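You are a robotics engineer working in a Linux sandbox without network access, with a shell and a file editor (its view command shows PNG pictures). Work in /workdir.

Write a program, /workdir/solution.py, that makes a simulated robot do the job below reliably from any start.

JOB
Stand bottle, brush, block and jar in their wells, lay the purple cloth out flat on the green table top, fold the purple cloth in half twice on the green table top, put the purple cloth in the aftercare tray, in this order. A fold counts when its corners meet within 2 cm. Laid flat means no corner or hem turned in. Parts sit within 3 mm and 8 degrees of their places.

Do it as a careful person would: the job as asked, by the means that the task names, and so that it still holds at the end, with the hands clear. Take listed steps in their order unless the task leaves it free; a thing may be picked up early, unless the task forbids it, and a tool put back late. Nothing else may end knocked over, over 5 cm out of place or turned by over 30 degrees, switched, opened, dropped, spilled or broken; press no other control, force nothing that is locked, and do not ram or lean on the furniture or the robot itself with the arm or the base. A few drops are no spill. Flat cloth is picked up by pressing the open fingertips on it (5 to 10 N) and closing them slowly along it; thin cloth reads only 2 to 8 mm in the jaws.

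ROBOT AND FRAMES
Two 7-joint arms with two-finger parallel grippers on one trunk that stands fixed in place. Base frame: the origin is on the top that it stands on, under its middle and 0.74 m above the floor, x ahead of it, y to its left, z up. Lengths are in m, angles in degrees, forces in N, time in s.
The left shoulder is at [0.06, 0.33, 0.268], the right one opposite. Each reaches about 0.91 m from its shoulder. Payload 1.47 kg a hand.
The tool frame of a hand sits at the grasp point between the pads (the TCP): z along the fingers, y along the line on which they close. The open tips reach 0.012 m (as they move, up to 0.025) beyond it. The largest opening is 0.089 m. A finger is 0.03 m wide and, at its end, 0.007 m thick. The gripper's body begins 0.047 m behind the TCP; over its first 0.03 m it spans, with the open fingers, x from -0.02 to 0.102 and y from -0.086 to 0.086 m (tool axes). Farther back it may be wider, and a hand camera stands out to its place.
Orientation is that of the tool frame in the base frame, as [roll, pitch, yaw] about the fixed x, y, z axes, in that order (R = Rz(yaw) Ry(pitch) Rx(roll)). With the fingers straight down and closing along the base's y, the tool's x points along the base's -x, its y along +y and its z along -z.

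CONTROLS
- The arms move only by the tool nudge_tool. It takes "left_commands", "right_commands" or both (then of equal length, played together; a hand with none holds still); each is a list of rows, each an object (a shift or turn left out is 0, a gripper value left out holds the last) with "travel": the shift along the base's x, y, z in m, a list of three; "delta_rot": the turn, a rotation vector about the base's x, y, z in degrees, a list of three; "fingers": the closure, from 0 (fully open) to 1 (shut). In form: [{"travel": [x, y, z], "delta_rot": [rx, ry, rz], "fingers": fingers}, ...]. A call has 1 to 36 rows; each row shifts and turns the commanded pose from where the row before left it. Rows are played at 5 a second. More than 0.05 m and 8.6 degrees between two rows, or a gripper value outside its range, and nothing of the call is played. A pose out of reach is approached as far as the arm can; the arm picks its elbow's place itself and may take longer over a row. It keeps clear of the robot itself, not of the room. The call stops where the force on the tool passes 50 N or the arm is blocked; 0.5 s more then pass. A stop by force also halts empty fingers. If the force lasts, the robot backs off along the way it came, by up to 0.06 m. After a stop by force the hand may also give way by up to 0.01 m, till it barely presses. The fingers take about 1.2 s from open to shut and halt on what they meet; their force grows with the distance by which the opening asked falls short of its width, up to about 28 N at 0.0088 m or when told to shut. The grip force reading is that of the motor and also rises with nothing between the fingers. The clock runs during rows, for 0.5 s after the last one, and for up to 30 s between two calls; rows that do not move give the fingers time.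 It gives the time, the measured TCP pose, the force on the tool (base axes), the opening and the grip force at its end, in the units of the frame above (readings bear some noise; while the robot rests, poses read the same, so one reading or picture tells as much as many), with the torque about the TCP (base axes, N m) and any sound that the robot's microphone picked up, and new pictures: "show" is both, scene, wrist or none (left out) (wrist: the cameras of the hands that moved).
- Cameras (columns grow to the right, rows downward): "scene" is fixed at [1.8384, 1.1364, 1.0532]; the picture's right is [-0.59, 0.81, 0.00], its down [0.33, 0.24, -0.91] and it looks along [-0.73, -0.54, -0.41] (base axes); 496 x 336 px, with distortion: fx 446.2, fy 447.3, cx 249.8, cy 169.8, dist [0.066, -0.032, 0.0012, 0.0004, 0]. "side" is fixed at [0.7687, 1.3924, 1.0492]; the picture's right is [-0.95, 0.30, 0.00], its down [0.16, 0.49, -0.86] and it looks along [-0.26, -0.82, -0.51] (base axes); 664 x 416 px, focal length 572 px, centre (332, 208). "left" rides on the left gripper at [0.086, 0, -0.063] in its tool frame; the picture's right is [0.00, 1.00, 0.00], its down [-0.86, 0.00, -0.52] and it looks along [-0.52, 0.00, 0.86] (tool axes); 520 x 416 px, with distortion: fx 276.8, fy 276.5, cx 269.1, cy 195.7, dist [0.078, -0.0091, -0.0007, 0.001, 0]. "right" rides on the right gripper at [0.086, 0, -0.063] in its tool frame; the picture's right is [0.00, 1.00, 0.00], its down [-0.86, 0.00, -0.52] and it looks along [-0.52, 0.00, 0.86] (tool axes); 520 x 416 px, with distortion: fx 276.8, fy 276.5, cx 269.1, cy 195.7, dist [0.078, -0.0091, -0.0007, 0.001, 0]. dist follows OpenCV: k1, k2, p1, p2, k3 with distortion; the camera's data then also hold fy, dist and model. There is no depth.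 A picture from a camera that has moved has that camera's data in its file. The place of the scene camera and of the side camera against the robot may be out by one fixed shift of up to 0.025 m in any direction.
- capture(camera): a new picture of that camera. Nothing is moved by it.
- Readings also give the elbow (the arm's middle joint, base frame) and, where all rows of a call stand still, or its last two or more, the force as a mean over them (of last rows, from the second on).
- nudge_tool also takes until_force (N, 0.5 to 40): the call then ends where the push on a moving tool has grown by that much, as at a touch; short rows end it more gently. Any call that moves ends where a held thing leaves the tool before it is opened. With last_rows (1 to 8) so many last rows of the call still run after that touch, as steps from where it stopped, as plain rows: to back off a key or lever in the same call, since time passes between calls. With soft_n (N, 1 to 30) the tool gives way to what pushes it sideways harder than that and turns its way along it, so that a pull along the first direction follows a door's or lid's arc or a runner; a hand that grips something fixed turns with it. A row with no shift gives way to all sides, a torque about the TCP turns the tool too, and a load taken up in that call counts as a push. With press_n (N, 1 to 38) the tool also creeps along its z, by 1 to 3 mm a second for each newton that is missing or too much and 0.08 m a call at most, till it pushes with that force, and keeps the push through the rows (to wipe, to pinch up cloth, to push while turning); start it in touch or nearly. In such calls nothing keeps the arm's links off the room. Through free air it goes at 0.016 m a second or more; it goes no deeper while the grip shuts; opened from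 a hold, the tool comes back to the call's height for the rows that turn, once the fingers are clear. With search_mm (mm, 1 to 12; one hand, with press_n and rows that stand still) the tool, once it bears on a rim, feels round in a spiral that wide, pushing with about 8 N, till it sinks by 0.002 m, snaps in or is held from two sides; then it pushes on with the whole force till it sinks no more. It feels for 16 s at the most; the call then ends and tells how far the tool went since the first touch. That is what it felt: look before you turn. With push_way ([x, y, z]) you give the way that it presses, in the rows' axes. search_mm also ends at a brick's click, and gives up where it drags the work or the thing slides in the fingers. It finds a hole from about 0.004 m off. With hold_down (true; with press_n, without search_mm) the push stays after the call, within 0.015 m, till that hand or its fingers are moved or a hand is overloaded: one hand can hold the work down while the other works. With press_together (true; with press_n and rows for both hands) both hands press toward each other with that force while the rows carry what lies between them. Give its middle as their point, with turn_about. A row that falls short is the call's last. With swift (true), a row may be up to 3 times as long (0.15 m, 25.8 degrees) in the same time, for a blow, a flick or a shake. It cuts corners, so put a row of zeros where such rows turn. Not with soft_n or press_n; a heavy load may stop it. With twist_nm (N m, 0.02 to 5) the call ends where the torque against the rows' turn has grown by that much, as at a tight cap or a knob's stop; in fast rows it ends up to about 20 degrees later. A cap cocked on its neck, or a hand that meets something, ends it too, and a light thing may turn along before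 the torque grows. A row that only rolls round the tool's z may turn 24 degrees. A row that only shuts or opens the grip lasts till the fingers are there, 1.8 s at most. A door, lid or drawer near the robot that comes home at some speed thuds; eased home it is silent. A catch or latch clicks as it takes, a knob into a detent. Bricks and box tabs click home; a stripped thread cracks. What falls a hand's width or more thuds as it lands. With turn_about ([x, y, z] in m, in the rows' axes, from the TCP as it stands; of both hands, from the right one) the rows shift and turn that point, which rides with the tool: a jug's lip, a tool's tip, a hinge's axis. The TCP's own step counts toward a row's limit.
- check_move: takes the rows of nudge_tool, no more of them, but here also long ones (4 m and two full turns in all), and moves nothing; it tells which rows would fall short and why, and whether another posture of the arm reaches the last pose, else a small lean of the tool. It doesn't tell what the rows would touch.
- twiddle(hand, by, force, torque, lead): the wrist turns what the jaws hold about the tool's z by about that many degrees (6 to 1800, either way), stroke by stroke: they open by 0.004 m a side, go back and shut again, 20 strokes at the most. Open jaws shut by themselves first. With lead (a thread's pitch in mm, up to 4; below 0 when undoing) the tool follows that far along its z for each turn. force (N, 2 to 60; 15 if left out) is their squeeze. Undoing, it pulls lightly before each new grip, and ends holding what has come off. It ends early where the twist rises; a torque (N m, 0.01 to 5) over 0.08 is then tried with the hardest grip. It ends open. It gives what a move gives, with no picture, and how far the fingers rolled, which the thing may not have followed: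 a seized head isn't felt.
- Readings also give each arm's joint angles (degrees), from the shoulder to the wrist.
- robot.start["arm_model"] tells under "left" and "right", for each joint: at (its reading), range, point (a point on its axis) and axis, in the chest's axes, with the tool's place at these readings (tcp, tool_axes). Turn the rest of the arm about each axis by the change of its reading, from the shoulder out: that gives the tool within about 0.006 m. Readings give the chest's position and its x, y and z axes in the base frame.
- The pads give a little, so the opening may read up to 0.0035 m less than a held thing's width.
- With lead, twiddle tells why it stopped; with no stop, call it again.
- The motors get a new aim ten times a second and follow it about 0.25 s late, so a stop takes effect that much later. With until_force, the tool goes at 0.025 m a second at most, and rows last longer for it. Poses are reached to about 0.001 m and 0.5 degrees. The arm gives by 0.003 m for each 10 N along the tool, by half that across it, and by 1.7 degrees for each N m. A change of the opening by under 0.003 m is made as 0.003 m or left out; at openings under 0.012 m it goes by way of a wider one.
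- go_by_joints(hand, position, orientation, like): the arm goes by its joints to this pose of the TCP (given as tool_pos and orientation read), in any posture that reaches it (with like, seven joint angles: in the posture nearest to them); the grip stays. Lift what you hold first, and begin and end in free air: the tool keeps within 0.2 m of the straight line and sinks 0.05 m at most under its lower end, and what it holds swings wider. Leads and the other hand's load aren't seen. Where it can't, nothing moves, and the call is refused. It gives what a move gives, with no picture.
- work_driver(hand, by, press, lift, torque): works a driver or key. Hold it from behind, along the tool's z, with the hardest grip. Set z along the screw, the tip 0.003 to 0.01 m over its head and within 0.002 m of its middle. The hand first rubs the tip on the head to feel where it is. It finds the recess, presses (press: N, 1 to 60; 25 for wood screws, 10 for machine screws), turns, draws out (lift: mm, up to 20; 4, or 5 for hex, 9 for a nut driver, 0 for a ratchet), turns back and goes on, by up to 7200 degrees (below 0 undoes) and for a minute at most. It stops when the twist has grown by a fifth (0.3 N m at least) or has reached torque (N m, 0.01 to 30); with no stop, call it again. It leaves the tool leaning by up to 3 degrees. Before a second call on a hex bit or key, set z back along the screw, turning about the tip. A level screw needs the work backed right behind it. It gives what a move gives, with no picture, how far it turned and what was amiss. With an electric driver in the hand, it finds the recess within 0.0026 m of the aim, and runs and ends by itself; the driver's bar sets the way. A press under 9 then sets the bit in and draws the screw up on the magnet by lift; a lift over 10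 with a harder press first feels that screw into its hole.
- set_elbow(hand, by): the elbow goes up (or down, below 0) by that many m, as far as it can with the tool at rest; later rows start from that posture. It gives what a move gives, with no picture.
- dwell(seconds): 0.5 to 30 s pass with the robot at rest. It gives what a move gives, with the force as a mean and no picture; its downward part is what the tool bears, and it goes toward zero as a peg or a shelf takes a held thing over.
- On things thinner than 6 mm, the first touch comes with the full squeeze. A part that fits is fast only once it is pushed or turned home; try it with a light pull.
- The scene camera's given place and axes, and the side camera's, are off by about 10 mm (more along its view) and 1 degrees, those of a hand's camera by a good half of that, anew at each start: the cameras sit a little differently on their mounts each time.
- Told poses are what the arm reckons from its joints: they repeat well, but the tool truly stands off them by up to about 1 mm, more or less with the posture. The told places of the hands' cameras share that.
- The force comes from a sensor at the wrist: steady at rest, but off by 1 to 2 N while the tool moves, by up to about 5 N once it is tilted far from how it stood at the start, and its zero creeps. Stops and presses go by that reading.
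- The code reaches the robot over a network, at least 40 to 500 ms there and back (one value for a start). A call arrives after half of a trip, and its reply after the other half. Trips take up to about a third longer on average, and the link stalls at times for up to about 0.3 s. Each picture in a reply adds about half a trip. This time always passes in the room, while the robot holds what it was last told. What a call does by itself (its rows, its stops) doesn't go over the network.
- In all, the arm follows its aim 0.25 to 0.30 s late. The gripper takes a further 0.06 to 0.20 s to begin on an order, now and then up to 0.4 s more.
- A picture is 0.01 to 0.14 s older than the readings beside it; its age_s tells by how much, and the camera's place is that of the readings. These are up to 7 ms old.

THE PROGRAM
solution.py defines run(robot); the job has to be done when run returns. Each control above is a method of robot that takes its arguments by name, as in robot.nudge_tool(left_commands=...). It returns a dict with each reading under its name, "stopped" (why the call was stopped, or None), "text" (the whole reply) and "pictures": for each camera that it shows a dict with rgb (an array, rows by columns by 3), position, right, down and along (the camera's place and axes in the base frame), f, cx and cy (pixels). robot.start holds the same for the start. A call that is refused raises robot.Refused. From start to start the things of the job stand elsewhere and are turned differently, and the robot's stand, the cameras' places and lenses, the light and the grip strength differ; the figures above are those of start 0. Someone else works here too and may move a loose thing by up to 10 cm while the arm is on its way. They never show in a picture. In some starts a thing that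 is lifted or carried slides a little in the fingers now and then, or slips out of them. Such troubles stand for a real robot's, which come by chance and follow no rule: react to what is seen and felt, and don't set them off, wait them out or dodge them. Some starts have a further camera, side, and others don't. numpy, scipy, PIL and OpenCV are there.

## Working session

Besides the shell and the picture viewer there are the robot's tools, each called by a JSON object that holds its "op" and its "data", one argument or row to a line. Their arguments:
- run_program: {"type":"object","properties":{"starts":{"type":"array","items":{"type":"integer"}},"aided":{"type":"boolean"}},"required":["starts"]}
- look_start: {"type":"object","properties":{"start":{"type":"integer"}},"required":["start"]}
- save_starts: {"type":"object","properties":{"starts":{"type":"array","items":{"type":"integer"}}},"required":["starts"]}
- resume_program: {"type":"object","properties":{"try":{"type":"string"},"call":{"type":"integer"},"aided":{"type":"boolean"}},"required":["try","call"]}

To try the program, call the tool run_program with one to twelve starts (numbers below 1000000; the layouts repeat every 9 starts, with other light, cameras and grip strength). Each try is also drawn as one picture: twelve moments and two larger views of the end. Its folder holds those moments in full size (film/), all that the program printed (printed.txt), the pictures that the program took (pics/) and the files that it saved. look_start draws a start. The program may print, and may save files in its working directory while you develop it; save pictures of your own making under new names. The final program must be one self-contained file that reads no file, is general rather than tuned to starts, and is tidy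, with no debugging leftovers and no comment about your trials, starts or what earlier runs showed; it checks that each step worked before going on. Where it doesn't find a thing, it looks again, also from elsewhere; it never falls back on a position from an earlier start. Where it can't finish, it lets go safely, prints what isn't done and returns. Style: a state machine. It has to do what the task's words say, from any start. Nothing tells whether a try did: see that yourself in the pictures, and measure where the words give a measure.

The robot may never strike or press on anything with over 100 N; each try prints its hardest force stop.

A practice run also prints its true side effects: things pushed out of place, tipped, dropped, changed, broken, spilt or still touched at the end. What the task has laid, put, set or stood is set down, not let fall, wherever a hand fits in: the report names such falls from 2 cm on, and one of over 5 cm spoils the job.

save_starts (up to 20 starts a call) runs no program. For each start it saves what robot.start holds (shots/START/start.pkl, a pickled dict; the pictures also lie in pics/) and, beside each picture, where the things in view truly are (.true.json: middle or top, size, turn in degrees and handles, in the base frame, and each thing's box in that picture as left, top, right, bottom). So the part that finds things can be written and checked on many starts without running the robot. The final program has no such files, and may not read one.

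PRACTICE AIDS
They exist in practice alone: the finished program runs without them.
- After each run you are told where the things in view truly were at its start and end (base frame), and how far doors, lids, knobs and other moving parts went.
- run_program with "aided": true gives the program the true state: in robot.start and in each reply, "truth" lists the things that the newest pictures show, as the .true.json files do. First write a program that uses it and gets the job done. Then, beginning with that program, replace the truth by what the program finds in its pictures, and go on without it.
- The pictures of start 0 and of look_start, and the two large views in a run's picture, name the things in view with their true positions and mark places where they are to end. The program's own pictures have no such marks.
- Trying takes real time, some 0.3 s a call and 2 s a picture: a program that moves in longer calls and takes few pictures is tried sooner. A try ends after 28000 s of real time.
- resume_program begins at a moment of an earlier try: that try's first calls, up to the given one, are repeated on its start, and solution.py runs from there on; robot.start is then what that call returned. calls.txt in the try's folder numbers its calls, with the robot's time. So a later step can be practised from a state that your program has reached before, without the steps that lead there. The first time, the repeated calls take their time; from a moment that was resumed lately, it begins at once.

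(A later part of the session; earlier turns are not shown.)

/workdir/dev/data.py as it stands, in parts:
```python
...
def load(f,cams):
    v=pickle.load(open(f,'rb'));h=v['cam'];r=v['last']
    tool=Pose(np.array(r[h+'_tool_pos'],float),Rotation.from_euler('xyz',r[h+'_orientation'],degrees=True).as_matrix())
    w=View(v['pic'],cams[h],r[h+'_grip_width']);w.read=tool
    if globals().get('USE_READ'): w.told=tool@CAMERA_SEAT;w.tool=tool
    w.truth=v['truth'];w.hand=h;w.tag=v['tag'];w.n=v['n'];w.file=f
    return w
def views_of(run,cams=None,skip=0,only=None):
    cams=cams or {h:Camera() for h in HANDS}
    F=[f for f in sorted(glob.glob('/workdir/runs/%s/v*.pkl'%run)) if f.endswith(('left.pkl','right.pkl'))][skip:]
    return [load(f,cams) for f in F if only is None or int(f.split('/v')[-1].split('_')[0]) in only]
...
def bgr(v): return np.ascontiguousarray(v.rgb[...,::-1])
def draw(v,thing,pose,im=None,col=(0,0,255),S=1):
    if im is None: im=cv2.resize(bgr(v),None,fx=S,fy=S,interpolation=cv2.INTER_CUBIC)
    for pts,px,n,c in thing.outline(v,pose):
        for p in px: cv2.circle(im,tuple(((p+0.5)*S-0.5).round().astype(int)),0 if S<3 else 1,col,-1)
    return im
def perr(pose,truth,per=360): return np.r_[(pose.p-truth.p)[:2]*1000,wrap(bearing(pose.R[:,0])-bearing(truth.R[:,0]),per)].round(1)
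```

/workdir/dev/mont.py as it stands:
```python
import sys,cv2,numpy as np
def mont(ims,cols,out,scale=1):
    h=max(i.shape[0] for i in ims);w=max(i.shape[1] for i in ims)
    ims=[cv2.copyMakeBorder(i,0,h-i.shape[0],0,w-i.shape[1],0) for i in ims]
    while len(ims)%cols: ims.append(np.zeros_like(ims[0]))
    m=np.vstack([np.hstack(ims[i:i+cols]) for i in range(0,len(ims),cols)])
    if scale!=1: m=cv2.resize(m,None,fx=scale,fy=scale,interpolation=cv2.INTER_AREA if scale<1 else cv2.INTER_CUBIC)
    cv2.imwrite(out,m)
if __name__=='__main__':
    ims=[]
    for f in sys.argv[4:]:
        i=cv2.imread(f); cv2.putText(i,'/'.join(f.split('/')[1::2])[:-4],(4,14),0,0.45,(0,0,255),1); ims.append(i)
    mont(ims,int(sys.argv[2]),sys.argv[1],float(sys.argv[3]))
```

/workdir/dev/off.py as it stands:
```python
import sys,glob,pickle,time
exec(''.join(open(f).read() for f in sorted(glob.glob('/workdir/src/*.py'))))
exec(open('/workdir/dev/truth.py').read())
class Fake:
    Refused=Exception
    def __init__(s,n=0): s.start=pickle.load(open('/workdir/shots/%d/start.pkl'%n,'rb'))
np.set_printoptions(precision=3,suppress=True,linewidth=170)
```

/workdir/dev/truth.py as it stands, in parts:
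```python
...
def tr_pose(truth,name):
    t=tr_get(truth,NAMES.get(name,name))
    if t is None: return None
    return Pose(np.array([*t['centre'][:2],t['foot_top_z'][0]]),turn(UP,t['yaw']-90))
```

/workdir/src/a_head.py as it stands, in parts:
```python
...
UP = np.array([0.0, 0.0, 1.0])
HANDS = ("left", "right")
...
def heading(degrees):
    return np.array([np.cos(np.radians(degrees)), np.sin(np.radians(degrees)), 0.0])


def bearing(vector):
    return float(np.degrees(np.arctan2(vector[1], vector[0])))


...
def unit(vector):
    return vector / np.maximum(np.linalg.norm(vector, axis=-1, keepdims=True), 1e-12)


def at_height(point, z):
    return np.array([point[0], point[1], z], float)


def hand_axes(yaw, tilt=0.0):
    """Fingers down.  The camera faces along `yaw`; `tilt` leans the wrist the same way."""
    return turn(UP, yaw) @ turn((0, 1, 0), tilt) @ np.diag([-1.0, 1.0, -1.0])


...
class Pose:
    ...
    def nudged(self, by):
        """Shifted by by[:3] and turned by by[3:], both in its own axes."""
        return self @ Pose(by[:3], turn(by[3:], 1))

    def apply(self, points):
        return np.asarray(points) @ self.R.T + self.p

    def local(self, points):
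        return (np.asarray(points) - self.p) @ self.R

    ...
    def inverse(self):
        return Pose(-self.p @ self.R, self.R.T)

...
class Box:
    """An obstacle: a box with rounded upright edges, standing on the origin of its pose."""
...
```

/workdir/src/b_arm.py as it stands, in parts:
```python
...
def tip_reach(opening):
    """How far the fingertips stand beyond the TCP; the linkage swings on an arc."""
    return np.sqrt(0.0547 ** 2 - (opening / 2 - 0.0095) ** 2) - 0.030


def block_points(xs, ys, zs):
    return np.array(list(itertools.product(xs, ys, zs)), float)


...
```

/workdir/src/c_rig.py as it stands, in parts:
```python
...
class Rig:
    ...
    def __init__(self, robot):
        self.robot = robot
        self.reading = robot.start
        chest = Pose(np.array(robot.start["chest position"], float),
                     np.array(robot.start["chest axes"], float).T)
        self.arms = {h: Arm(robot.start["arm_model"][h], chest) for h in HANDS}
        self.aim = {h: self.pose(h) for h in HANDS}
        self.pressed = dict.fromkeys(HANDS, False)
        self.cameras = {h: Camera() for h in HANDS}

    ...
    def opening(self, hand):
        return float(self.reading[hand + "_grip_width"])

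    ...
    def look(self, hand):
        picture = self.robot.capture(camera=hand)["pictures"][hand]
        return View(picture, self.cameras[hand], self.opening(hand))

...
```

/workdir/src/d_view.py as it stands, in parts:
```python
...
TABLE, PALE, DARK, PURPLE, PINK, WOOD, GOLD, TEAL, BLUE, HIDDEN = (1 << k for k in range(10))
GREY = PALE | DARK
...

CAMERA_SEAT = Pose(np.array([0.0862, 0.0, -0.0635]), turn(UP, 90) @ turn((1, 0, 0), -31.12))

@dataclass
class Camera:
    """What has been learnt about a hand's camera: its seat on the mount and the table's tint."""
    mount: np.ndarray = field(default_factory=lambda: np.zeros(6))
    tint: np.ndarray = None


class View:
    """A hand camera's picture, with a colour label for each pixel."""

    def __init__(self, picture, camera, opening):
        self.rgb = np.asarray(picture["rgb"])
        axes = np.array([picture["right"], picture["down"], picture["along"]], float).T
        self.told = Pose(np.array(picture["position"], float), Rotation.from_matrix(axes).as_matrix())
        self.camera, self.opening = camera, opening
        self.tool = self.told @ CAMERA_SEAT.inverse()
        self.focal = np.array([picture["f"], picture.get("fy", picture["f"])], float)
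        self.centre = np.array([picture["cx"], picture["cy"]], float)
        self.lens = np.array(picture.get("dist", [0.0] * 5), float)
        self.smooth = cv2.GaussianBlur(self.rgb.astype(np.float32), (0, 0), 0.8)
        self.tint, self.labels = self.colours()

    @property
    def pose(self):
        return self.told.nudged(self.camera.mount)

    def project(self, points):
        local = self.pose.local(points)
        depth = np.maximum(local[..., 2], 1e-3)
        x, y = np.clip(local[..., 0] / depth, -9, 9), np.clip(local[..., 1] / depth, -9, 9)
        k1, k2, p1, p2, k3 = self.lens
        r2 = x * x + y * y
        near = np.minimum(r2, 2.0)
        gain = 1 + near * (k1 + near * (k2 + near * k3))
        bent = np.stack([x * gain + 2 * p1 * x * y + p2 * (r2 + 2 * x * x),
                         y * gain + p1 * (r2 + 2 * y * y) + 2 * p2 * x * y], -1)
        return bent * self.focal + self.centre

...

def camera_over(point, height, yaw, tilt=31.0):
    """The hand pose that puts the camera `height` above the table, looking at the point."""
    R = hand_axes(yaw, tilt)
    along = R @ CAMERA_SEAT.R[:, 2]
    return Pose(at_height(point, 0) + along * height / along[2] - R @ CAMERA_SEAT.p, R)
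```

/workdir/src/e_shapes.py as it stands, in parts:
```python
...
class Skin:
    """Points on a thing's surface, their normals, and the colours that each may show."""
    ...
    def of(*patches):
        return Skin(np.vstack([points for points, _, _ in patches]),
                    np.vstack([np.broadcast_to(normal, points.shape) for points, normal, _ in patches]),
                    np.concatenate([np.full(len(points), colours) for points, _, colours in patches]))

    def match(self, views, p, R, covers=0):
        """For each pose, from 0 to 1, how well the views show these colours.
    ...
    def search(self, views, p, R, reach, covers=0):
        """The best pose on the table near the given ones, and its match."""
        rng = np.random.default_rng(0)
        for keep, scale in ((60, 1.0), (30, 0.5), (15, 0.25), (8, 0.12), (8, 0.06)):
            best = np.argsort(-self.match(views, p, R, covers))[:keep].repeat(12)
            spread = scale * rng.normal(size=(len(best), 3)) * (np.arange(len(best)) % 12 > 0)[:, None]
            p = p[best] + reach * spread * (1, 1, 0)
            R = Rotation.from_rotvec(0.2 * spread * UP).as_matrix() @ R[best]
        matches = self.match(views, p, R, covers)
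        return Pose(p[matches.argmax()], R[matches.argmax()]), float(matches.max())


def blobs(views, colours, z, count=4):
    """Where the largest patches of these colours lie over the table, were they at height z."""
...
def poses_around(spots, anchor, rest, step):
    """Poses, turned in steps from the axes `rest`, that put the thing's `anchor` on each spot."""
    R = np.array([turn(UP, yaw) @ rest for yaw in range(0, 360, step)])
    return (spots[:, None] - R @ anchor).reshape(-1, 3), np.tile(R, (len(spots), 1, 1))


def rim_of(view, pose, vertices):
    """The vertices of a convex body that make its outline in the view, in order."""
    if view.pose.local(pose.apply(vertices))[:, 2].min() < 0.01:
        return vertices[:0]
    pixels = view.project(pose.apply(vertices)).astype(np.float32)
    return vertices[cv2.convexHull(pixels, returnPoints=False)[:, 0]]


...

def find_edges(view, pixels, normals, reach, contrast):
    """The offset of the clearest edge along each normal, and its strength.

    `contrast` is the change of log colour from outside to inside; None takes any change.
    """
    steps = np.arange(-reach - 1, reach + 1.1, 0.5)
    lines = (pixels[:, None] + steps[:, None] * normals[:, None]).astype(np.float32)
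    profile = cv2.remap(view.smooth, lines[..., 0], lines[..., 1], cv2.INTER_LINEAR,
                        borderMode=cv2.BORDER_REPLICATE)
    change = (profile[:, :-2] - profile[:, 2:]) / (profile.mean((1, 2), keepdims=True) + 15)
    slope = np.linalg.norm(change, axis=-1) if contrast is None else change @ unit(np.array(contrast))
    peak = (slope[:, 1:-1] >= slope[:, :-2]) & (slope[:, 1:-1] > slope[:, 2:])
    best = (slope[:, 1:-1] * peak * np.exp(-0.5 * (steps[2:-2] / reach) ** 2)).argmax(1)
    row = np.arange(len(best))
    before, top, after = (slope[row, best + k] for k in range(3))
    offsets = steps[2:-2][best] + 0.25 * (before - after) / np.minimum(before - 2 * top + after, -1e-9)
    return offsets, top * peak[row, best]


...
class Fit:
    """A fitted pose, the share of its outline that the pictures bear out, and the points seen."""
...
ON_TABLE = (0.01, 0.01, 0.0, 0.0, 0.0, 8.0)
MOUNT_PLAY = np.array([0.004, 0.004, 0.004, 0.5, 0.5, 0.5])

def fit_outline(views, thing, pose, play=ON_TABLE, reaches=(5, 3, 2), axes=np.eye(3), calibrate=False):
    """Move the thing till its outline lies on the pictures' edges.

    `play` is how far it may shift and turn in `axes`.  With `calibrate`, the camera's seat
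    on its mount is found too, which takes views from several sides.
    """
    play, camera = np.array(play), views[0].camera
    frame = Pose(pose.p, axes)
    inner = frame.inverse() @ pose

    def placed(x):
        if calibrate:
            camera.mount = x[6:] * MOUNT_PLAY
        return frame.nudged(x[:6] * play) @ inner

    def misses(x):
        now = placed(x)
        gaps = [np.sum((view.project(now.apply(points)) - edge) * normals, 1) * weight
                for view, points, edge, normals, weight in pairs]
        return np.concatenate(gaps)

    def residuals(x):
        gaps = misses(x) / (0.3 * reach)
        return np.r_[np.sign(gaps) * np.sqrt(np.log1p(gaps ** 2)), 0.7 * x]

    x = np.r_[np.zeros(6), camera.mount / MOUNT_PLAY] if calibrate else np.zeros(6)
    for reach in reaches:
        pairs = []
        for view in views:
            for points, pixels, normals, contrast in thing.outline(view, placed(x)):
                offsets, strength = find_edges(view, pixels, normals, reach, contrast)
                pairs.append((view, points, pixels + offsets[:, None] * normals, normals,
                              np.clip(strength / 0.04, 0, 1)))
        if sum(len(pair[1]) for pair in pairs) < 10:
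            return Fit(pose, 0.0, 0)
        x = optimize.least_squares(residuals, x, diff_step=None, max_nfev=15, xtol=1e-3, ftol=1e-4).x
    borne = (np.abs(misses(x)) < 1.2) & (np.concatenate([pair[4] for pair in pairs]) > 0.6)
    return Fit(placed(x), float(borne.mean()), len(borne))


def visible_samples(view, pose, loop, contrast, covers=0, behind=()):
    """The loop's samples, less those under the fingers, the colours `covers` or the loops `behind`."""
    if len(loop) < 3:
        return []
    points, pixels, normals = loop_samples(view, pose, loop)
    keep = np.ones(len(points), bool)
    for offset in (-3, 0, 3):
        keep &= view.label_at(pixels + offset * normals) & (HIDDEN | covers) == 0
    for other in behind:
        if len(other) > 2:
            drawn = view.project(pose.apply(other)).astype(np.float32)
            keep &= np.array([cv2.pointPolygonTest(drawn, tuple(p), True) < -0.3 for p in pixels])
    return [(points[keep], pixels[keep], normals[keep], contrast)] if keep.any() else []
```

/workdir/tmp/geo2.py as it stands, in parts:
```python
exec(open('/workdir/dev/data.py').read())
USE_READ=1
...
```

```bash
cd /workdir && python3 - <<'P'
p='/workdir/src/d_view.py';s=open(p).read()
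a=s.index('CAMERA_SEAT = ');b=s.index('    def project(')
s=s[:a]+'''
class Camera:
    """A hand's camera: its told seat in the tool frame, the correction to it, and the table's tint."""

    def __init__(self, picture, tool):
        axes = np.array([picture["right"], picture["down"], picture["along"]], float).T
        told = Pose(np.array(picture["position"], float), Rotation.from_matrix(axes).as_matrix())
        self.seat = tool.inverse() @ told
        self.mount = np.zeros(6)
        self.tint = None

    def over(self, point, height, yaw, tilt=31.0):
        """The hand pose that puts the camera `height` above the table, looking at the point."""
        R = hand_axes(yaw, tilt)
        along = R @ self.seat.R[:, 2]
        return Pose(at_height(point, 0) + along * height / along[2] - R @ self.seat.p, R)


class View:
    """A hand camera's picture, with a colour label for each pixel."""

    def __init__(self, picture, camera, tool, opening):
        self.rgb = np.asarray(picture["rgb"])
        self.camera, self.tool, self.opening = camera, tool, opening
        self.focal = np.array([picture["f"], picture.get("fy", picture["f"])], float)
        self.centre = np.array([picture["cx"], picture["cy"]], float)
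        self.lens = np.array(picture.get("dist", [0.0] * 5), float)
        self.smooth = cv2.GaussianBlur(self.rgb.astype(np.float32), (0, 0), 0.8)
        self.tint, self.labels = self.colours()

    @property
    def pose(self):
        return self.tool @ self.camera.seat.nudged(self.camera.mount)

'''+s[b:]
s=s[:s.index('def camera_over(')]
open(p,'w').write(s)
p='/workdir/src/c_rig.py';s=open(p).read()
s=s.replace("self.cameras[hand], self.opening(hand)","self.cameras[hand], self.pose(hand), self.opening(hand)").replace("{h: Camera() for h in HANDS}",'{h: Camera(robot.start["pictures"][h], self.pose(h)) for h in HANDS}')
open(p,'w').write(s)
p='/workdir/dev/data.py';s=open(p).read()
s=s.replace("w=View(v['pic'],cams[h],r[h+'_grip_width']);w.read=tool\n    if globals().get('USE_READ'): w.told=tool@CAMERA_SEAT;w.tool=tool\n    ","cams.setdefault(h,None)\n    if cams[h] is None: cams[h]=Camera(v['pic'],tool)\n    w=View(v['pic'],cams[h],tool,r[h+'_grip_width']);")
s=s.replace("cams=cams or {h:Camera() for h in HANDS}","cams={} if cams is None else cams")
open(p,'w').write(s)
p='/workdir/src/e_shapes.py';s=open(p).read()
a=s.index('def find_edges');b=s.index('    peak = ')
s=s[:a]+'''def find_edges(view, pixels, normals, reach, contrast):
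    """The offset of the clearest edge along each normal, and its strength.

    `contrast` is the change of colour from outside to inside; None takes any change, and one
    that sums to zero takes a change of tint whatever the shading.
    """
    steps = np.arange(-reach - 1, reach + 1.1, 0.5)
    lines = (pixels[:, None] + steps[:, None] * normals[:, None]).astype(np.float32)
    profile = cv2.remap(view.smooth, lines[..., 0], lines[..., 1], cv2.INTER_LINEAR,
                        borderMode=cv2.BORDER_REPLICATE)
    if contrast is not None and sum(contrast) == 0:
        profile = 2 * profile / (profile.mean(2, keepdims=True) + 5)
    else:
        profile = profile / (profile.mean((1, 2), keepdims=True) + 15)
    change = profile[:, :-2] - profile[:, 2:]
    slope = np.linalg.norm(change, axis=-1) if contrast is None else change @ unit(np.array(contrast))
'''+s[b:]
a=s.index('def fit_outline');b=s.index('def visible_samples')
s=s[:a]+'''def fit_outline(views, thing, pose, play=ON_TABLE, reaches=(5, 3, 2), axes=np.eye(3), calibrate=False):
    """Move the thing till its outline lies on the pictures' edges.

    `play` is how far it may shift and turn in `axes`.  With `calibrate`, the camera's place on
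    its mount is found too, from the fingers' outline and views from several sides.
    """
    play, camera = np.array(play), views[0].camera
    frame = Pose(pose.p, axes)
    inner = frame.inverse() @ pose

    def placed(x):
        if calibrate:
            camera.mount = x[6:] * MOUNT_PLAY
        return frame.nudged(x[:6] * play) @ inner

    def misses(x):
        now = placed(x)
        return np.concatenate([np.sum((view.project((fixed or now).apply(points)) - edge) * normals, 1)
                               for view, fixed, points, edge, normals in pairs])

    def residuals(x):
        gaps = misses(x) * weights / (0.3 * reach)
        return np.r_[np.sign(gaps) * np.sqrt(np.log1p(gaps ** 2)), 0.7 * x]

    x = np.r_[np.zeros(6), camera.mount / MOUNT_PLAY] if calibrate else np.zeros(6)
    for reach in reaches:
        pairs, weights = [], np.zeros(0)
        for view in views:
            lines = [(None, *line) for line in thing.outline(view, placed(x))]
            lines += [(view.tool, *line) for line in finger_outline(view)] if calibrate else []
            for fixed, points, pixels, normals, contrast in lines:
                offsets, strength = find_edges(view, pixels, normals, reach, contrast)
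                pairs.append((view, fixed, points, pixels + offsets[:, None] * normals, normals))
                weights = np.r_[weights, np.clip(strength / 0.05, 0, 1)]
        if len(weights) < 10:
            return Fit(pose, 0.0, 0)
        x = optimize.least_squares(residuals, x, max_nfev=15, xtol=1e-3, ftol=1e-4).x
    borne = (np.abs(misses(x)) < 1.2) & (weights > 0.5)
    return Fit(placed(x), float(borne.mean()), len(borne))


def finger_outline(view):
    """Samples on the straight edges of the open fingers, as visible_samples gives them."""
    edges = np.array([[(15, 3.5, -0.35), (15, 7, -0.35)], [(8, 0.7, 0), (-10, 0.7, 0)],
                      [(-15, 0.63, -6), (-15, 0.63, -25)], [(15, 8.2, -3), (15, 8.2, -11)]]) / 1000
    samples = []
    for side in (-1, 1):
        ends = (edges + (0, view.opening / 2, tip_reach(view.opening))) * (1, side, 1)
        middle = view.project(view.tool.apply(ends.mean((0, 1))))
        for start, end in ends:
            points = np.linspace(start, end, 6)
            pixels = view.project(view.tool.apply(points))
            normal = unit(pixels[-1] - pixels[0])[::-1] * (1, -1)
            normal *= np.sign(normal @ (pixels[0] - middle))
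            samples.append((points, pixels, np.tile(normal, (6, 1)), (-1, -1, -1)))
    return samples


'''+s[b:]
open(p,'w').write(s)
P
cat > src/f_things.py <<'P'
# ---------------------------------------------------------------- the things of the job

def rectangle(half_x, half_y, z):
    return block_points((-half_x, half_x), (-half_y, half_y), (z,))


def frame_points(half_x, half_y, z):
    """Points along the sides of a level rectangle."""
    xs, ys = np.linspace(-half_x, half_x, 7), np.linspace(-half_y, half_y, 5)
    return np.vstack([block_points(xs, (-half_y, half_y), (z,)), block_points((-half_x, half_x), ys, (z,))])


def circle(radius, z, count):
    return np.array([radius * heading(angle) + z * UP for angle in np.arange(count) * 360 / count])


class WoodenTray:
    size = (0.33, 0.2, 0.018)
    floor = 0.006
    body = np.vstack([rectangle(0.1647, 0.1, 0), rectangle(0.1652, 0.1005, 0.0163)])
    skin = Skin.of((frame_points(0.155, 0.09, 0.012), UP, WOOD), (frame_points(0.08, 0.04, floor), UP, WOOD),
                   (frame_points(0.178, 0.113, floor), UP, TABLE))

    @classmethod
    def outline(cls, view, pose):
        return visible_samples(view, pose, rim_of(view, pose, cls.body), (1, 0, -1), PURPLE)

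    @classmethod
    def search(cls, views):
        around = block_points((-0.04, 0, 0.04), (-0.04, 0, 0.04), (0,))
        spots = (blobs(views, WOOD, cls.floor, 1)[:, None] + around).reshape(-1, 3)
        return cls.skin.search(views, *poses_around(spots, cls.floor * UP, np.eye(3), 15), 0.02, PURPLE)


class Tray:
    """The aftercare tray; its x axis points from the wells to the cloth's compartment."""
    size = (0.258, 0.194, 0.028)
    floor, insert_top = 0.004, 0.0258
    wells_x, compartment_x = -0.092, 0.032
    body = np.vstack([rectangle(0.1277, 0.0957, 0), rectangle(0.1294, 0.0973, 0.0253),
                      rectangle(0.128, 0.0959, 0.028)])
    skin = Skin.of((block_points((-0.119, -0.065), np.linspace(-0.085, 0.085, 9), (insert_top,)), UP, DARK),
                   (frame_points(0.075, 0.08, 0.016) + (0.04, 0, 0), UP, PALE),
                   (frame_points(0.14, 0.108, 0.014), UP, TABLE))

    @classmethod
    def outline(cls, view, pose):
        insert = rectangle(0.032, 0.092, cls.insert_top) + (cls.wells_x, 0, 0)
        foot = insert[2:] * (1, 1, cls.floor / cls.insert_top)
        if pose.local(view.pose.p)[0] > foot[0, 0]:
            insert = np.vstack([insert, foot])
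        covers = PURPLE | PINK | TEAL | GOLD | WOOD
        return (visible_samples(view, pose, rim_of(view, pose, cls.body), (1, -1, 0), covers)
                + visible_samples(view, pose, rim_of(view, pose, insert), (-1, -1, -1), covers))

    @classmethod
    def search(cls, views):
        anchor = np.array([cls.wells_x, 0, cls.insert_top])
        spots = blobs(views, DARK, cls.insert_top, 2)
        return cls.skin.search(views, *poses_around(spots, anchor, np.eye(3), 10), 0.015, PURPLE)


class Part:
    """A part; its frame has the origin in the middle of its foot and z along its axis.

    It is told by its `mark`, a colour and the height at which that is seen.  `bodies` are the
    corners of its convex pieces; the fingertips grip it from `grip_from` upward.
    """
    round = False

    def __init__(self, name, size, bodies, skin, mark, well_y, grip_from):
        self.name, self.size, self.bodies, self.skin = name, size, bodies, skin
        self.mark, self.well_y, self.grip_from = mark, well_y, grip_from
        x, y, z = size
        self.corners = block_points((-x / 2, 0, x / 2), (-y / 2, 0, y / 2), np.linspace(0, z, 4))

    def box(self, pose):
        return Box(pose, self.size, self.size[0] / 2 if self.round else 0.0)

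    def seat(self, tray):
        return tray @ Pose(np.array([Tray.wells_x, self.well_y, Tray.floor]), np.eye(3))

    def outline(self, view, pose):
        rims = [rim_of(view, pose, body) for body in self.bodies]
        return [line for k, rim in enumerate(rims)
                for line in visible_samples(view, pose, rim, None, behind=rims[:k] + rims[k + 1:])]

    def search(self, views):
        """The best upright pose on the table, and its match."""
        colours, height = self.mark
        spots = blobs(views, colours, height, 6)
        step = 360 if self.round else 15
        around = block_points((-0.01, 0, 0.01), (-0.01, 0, 0.01), (0,))
        spots = (spots[:, None] + around).reshape(-1, 3)
        return self.skin.search(views, *poses_around(spots, height * UP, np.eye(3), step), 0.006)


class RoundPart(Part):
    """A part turned from a profile: convex pieces of (z, radius), and bands of (z, z, colours)."""
    round = True

    def __init__(self, name, pieces, bands, top, **rest):
        profile = np.vstack(pieces) / 1000
        bodies = [np.vstack([circle(r / 1000, z / 1000, 40) for z, r in piece]) for piece in pieces]
        height, radius = profile.max(0)
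        patches = [(circle(0.6 * profile[-1, 1], height, 8), UP, top)]
        patches += [(circle(np.interp(z, *profile.T), z, 10), circle(1, 0, 10) + lean * UP, colours)
                    for low, high, lean, colours in bands for z in np.linspace(low, high, 2) / 1000]
        super().__init__(name, (2 * radius, 2 * radius, height), bodies, Skin.of(*patches), **rest)


def block_skin():
    xs, ys, zs = (-0.01, 0, 0.01), (-0.004, 0.004), (0.01, 0.03, 0.05)
    ends = [(block_points(xs, ys, (z,)), side * UP, PINK) for z, side in ((0.06, 1), (0, -1))]
    sides = [(block_points((0.015 * side,), ys, zs), (side, 0, 0), PINK) for side in (-1, 1)]
    faces = [(block_points(xs, (0.008 * side,), zs), (0, side, 0), GREY) for side in (-1, 1)]
    return Skin.of(*ends, *sides, *faces)


PARTS = (
    RoundPart("bottle", [[(0, 14), (2, 15), (55, 15), (61, 9)], [(61, 8.5), (79, 8.5)]],
              [(4, 12, 0, TEAL), (22, 38, 0, GREY), (48, 57, 0.5, TEAL), (66, 75, 0, GREY)], GREY,
              mark=(TEAL, 0.05), well_y=-0.0675, grip_from=0.031),
    RoundPart("brush", [[(0, 8), (42, 9.5), (54, 9.7)], [(54, 9.5), (68, 11), (76, 8)]],
              [(6, 36, 0, WOOD), (60, 70, 0, GREY)], GREY,
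              mark=(WOOD, 0.03), well_y=-0.025, grip_from=0.036),
    Part("block", (0.03, 0.016, 0.06), [np.vstack([rectangle(0.015, 0.008, z) for z in (0, 0.06)])],
         block_skin(), mark=(PINK, 0.055), well_y=0.0123, grip_from=0.031),
    RoundPart("jar", [[(0, 20), (30, 20.5), (42, 20.5)]],
              [(8, 22, 0, GREY), (34, 39, 0.3, GOLD | WOOD)], GOLD | WOOD | PALE,
              mark=(GOLD | WOOD, 0.04), well_y=0.0615, grip_from=0.0275),
)


P
python3 - <<'P'
p='/workdir/src/e_shapes.py';s=open(p).read()
s=s.replace('''        rng = np.random.default_rng(0)
        for keep''','''        if not len(p):
            return None, 0.0
        rng = np.random.default_rng(0)
        for keep''')
open(p,'w').write(s)
P
cat > dev/evalp.py <<'P'
exec(open('/workdir/dev/data.py').read())
np.set_printoptions(precision=2)
for s in range(1,10):
    V=views_of('049_start%d'%s,skip=2)
    for h,thing,name in (('right',Tray,'aftercare tray'),('left',WoodenTray,'wooden tray')):
        W=[v for v in V if v.hand==h][:3];t0=time.time()
        pose,m=thing.search(W);T=tr_pose(W[0].truth,name);t1=time.time()
        f=fit_outline(W,thing,pose,reaches=(24,16,10,6,4,3,2),calibrate=True)
        print(s,h[0],len(W),'%.2f'%m,perr(f.pose,T,180),'%.2f'%f.support,W[0].camera.mount*(1000,1000,1000,1,1,1),end=' ')
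        if h=='right':
            for p in PARTS:
                pose,m=p.search(W);f=fit_outline(W,p,pose,reaches=(4,3,2));print('| %.2f %.2f'%(m,f.support),perr(f.pose,tr_pose(W[0].truth,p.name),180)[:2 if p.round else 3],end='')
        print()
P
python3 dev/evalp.py
```

```text
1 r 3 0.97 [-0.6  0.2  0.5] 0.98 [-0.96 -2.54 -3.12 -0.1  -0.02 -0.49] | 0.71 0.82 [-0.5 -0.2]| 0.95 0.84 [0.8 0.1]| 0.76 0.87 [-0.5  0.1 -2.9]| 0.73 0.80 [0.1 0.4]
1 l 3 0.96 [-0.5 -0.   0.6] 0.99 [-3.31  1.63  4.54 -0.06  0.24  0.38] 
2 r 3 0.88 [0.5 0.8 0.2] 0.98 [ 0.64 -2.1   4.72  0.6  -0.63  0.13] | 0.69 0.91 [0.8 0.2]| 0.95 0.84 [ 0.7 -0.1]| 0.70 0.83 [ 0.7 -0.   8. ]| 0.67 0.85 [ 0.1 -0.3]
2 l 3 0.86 [-0.2  0.6 -0.5] 0.99 [ 1.49  1.54  3.17 -0.66  0.91 -0.07] 
3 r 1 0.97 [-0.8  0.8 -0.1] 0.96 [ 3.17  2.27  0.77 -0.04  0.76 -0.11] | 0.68 0.80 [-1.  -0.4]| 0.82 0.77 [0.2 1.1]| 0.43 0.75 [-0.6  0.7  2.2]| 0.75 0.84 [-1.7  0.6]
3 l 3 0.96 [ 0.1 -0.1  0.1] 0.99 [ 3.27  2.09  0.16 -0.16  0.16  0.43] 
4 r 3 0.97 [1.1 0.2 0.5] 0.97 [-4.8  -5.38 11.23 -0.74  0.62  0.08] | 0.77 0.92 [ 0.4 -0. ]| 0.95 0.82 [ 1.4 -0.8]| 0.90 0.84 [-0.3 -0.2 -2. ]| 0.85 0.87 [ 0.1 -0.3]
4 l 3 0.96 [-0.3  0.4 -0.5] 0.99 [-2.23 -2.09 -9.98  0.73  0.09  0.11] 
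5 r 3 0.97 [ 0.   0.2 -0.2] 0.98 [ 1.23 -5.03  3.04 -0.12  0.1   0.01] | 0.77 0.85 [ 0.2 -0. ]| 0.95 0.82 [ 0.8 -0.2]| 0.76 0.71 [-0.6 -0.4 -3.2]| 0.83 0.79 [ 0.1 -0.3]
5 l 3 0.94 [0.7 0.4 0.4] 0.99 [-0.12 -5.73  1.32 -0.15  0.58  0.02] 
6 r 3 0.78 [ 0.1 -0.8 -0.3] 0.97 [ -6.93  -0.72 -13.75   0.12  -0.57  -0.55] | 0.74 0.89 [-0.5 -0.5]| 0.83 0.84 [ 0.8 -1.4]| 0.90 0.81 [-0.6 -0.8 -2.7]| 0.83 0.82 [-0.6 -0.4]
6 l 3 0.99 [-0.   0.4 -0.2] 0.99 [ 0.69 -3.27 -1.85 -0.32 -0.11  0.16] 
7 r 3 0.92 [0.2 0.9 0.1] 0.94 [ 1.17 -1.89 -3.01 -0.39  0.32 -0.57] | 0.77 0.84 [-0.8  0.6]| 0.95 0.89 [ 0.1 -0. ]| 0.91 0.92 [-0.4 -0.3 -2.2]| 0.89 0.84 [-1.1  0.3]
7 l 3 0.99 [-0.1  0.3  0.4] 1.00 [-1.25  3.09 -5.21 -0.07 -0.02 -0.19] 
8 r 3 0.93 [-0.4  0.4  0.4] 0.95 [  4.03  -2.09 -11.11   0.2   -0.69   0.04] | 0.79 0.93 [-0.3  0.5]| 0.94 0.80 [1.3 0.1]| 0.66 0.80 [ 0.2 -0.4 -1.3]| 0.84 0.84 [-0.2 -1. ]
8 l 3 0.97 [ 0.2 -0.5  0. ] 1.00 [ 0.14 -2.71 -0.6  -0.18 -0.18 -0.38] 
9 r 3 0.94 [-0.4  0.7 -0.2] 0.96 [ 0.25 -0.44 10.5  -0.22  0.54  0.46] | 0.78 0.89 [-0.5  0.1]| 0.95 0.77 [ 0.5 -0.4]| 0.79 0.70 [-0.3  0.4 -2.6]| 0.86 0.88 [-0.2 -0.6]
9 l 3 0.98 [-0.1 -0.1  0.1] 0.99 [ 0.59  3.    6.43 -0.08 -0.03 -0.29] 
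```

```bash
cd /workdir && cat > tmp/w.py <<'P'
exec(open('/workdir/dev/data.py').read())
np.set_printoptions(precision=2)
V=[v for v in views_of('005_start0') if v.hand=='right'];W=V[:4]
pose,m=Tray.search(W);tray=fit_outline(W,Tray,pose,reaches=(24,16,10,6,4,3,2),calibrate=True).pose;print(W[0].camera.mount,tray.p,bearing(tray.R[:,0]))
ims=[];S=4
def crop(im,c,a=190,b=300):
    c=np.clip((c*S).astype(int),(a,b),(520*S-a,416*S-b));return im[c[1]-b:c[1]+b,c[0]-a:c[0]+a]
for p in PARTS:
    v=[v for v in V if v.tag=='hover '+p.name][0];pose,m=p.search([v]);f=fit_outline([v],p,pose,reaches=(6,4,3,2));print(p.name,m,f.support,perr(f.pose,tr_pose(v.truth,p.name),180))
    ims.append(crop(draw(v,p,f.pose,S=S),v.project(f.pose.apply((0,0,p.size[2]*.6)))))
for p in PARTS:
    v=[v for v in V if v.tag=='after '+p.name][0];t=fit_outline([v],Tray,tray);print(perr(t.pose,tray),t.support)
    ims.append(crop(draw(v,p,p.seat(t.pose),S=S),v.project(p.seat(t.pose).apply((0,0,p.size[2]*.6)))))
# rectified insert from the views
for v in (W[1],[v for v in V if v.tag=='above brush'][0],[v for v in V if v.tag=='after bottle'][0],[v for v in V if v.tag=='after block'][0]):
    t=fit_outline([v],Tray,tray).pose
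    X,Y=np.meshgrid(np.linspace(-.092-.0633/2,-.092+.0633/2,190),np.linspace(-.1,.1,600))
    px=v.project(t.apply(np.stack([X,Y,0*X+.0258],-1))).astype(np.float32)
    im=cv2.remap(bgr(v),px[...,0],px[...,1],cv2.INTER_CUBIC);im=np.clip(im*2.,0,255).astype(np.uint8)
    for p,r in zip(PARTS,(.016,.0107,0,.0215)):
        c=(95,int((p.well_y+.1)*3000))
        if r: cv2.circle(im,c,int(r*3000),(0,0,255),1)
        else: cv2.rectangle(im,(c[0]-48,c[1]-27),(c[0]+48,c[1]+27),(0,0,255),1)
    ims.append(im)
mont(ims,4,'tmp/a.png',1)
P
python3 tmp/w.py
```

```text
[0.   0.01 0.01 0.02 0.49 0.27] [ 0.34 -0.39 -0.  ] -4.021585852015788
bottle 0.9528321795224064 0.8921568627450981 [ -0.5   0.7 -19.9]
brush 0.8868515637588934 0.5301204819277109 [  0.2   0.9 -33.5]
block 0.8906557776700479 0.8765432098765432 [ 0.7 -2.5 -2.6]
jar 0.8357774033798357 0.9651162790697675 [ 0.5 -0.5  1.4]
[ 0.5 -1.6 -0.7] 0.9587628865979382
[ 0.3 -1.7 -0.6] 0.8333333333333334
[-0.8 -0.9 -0.6] 0.8743961352657005
[-0.8 -1.  -0.6] 0.7562189054726368
```

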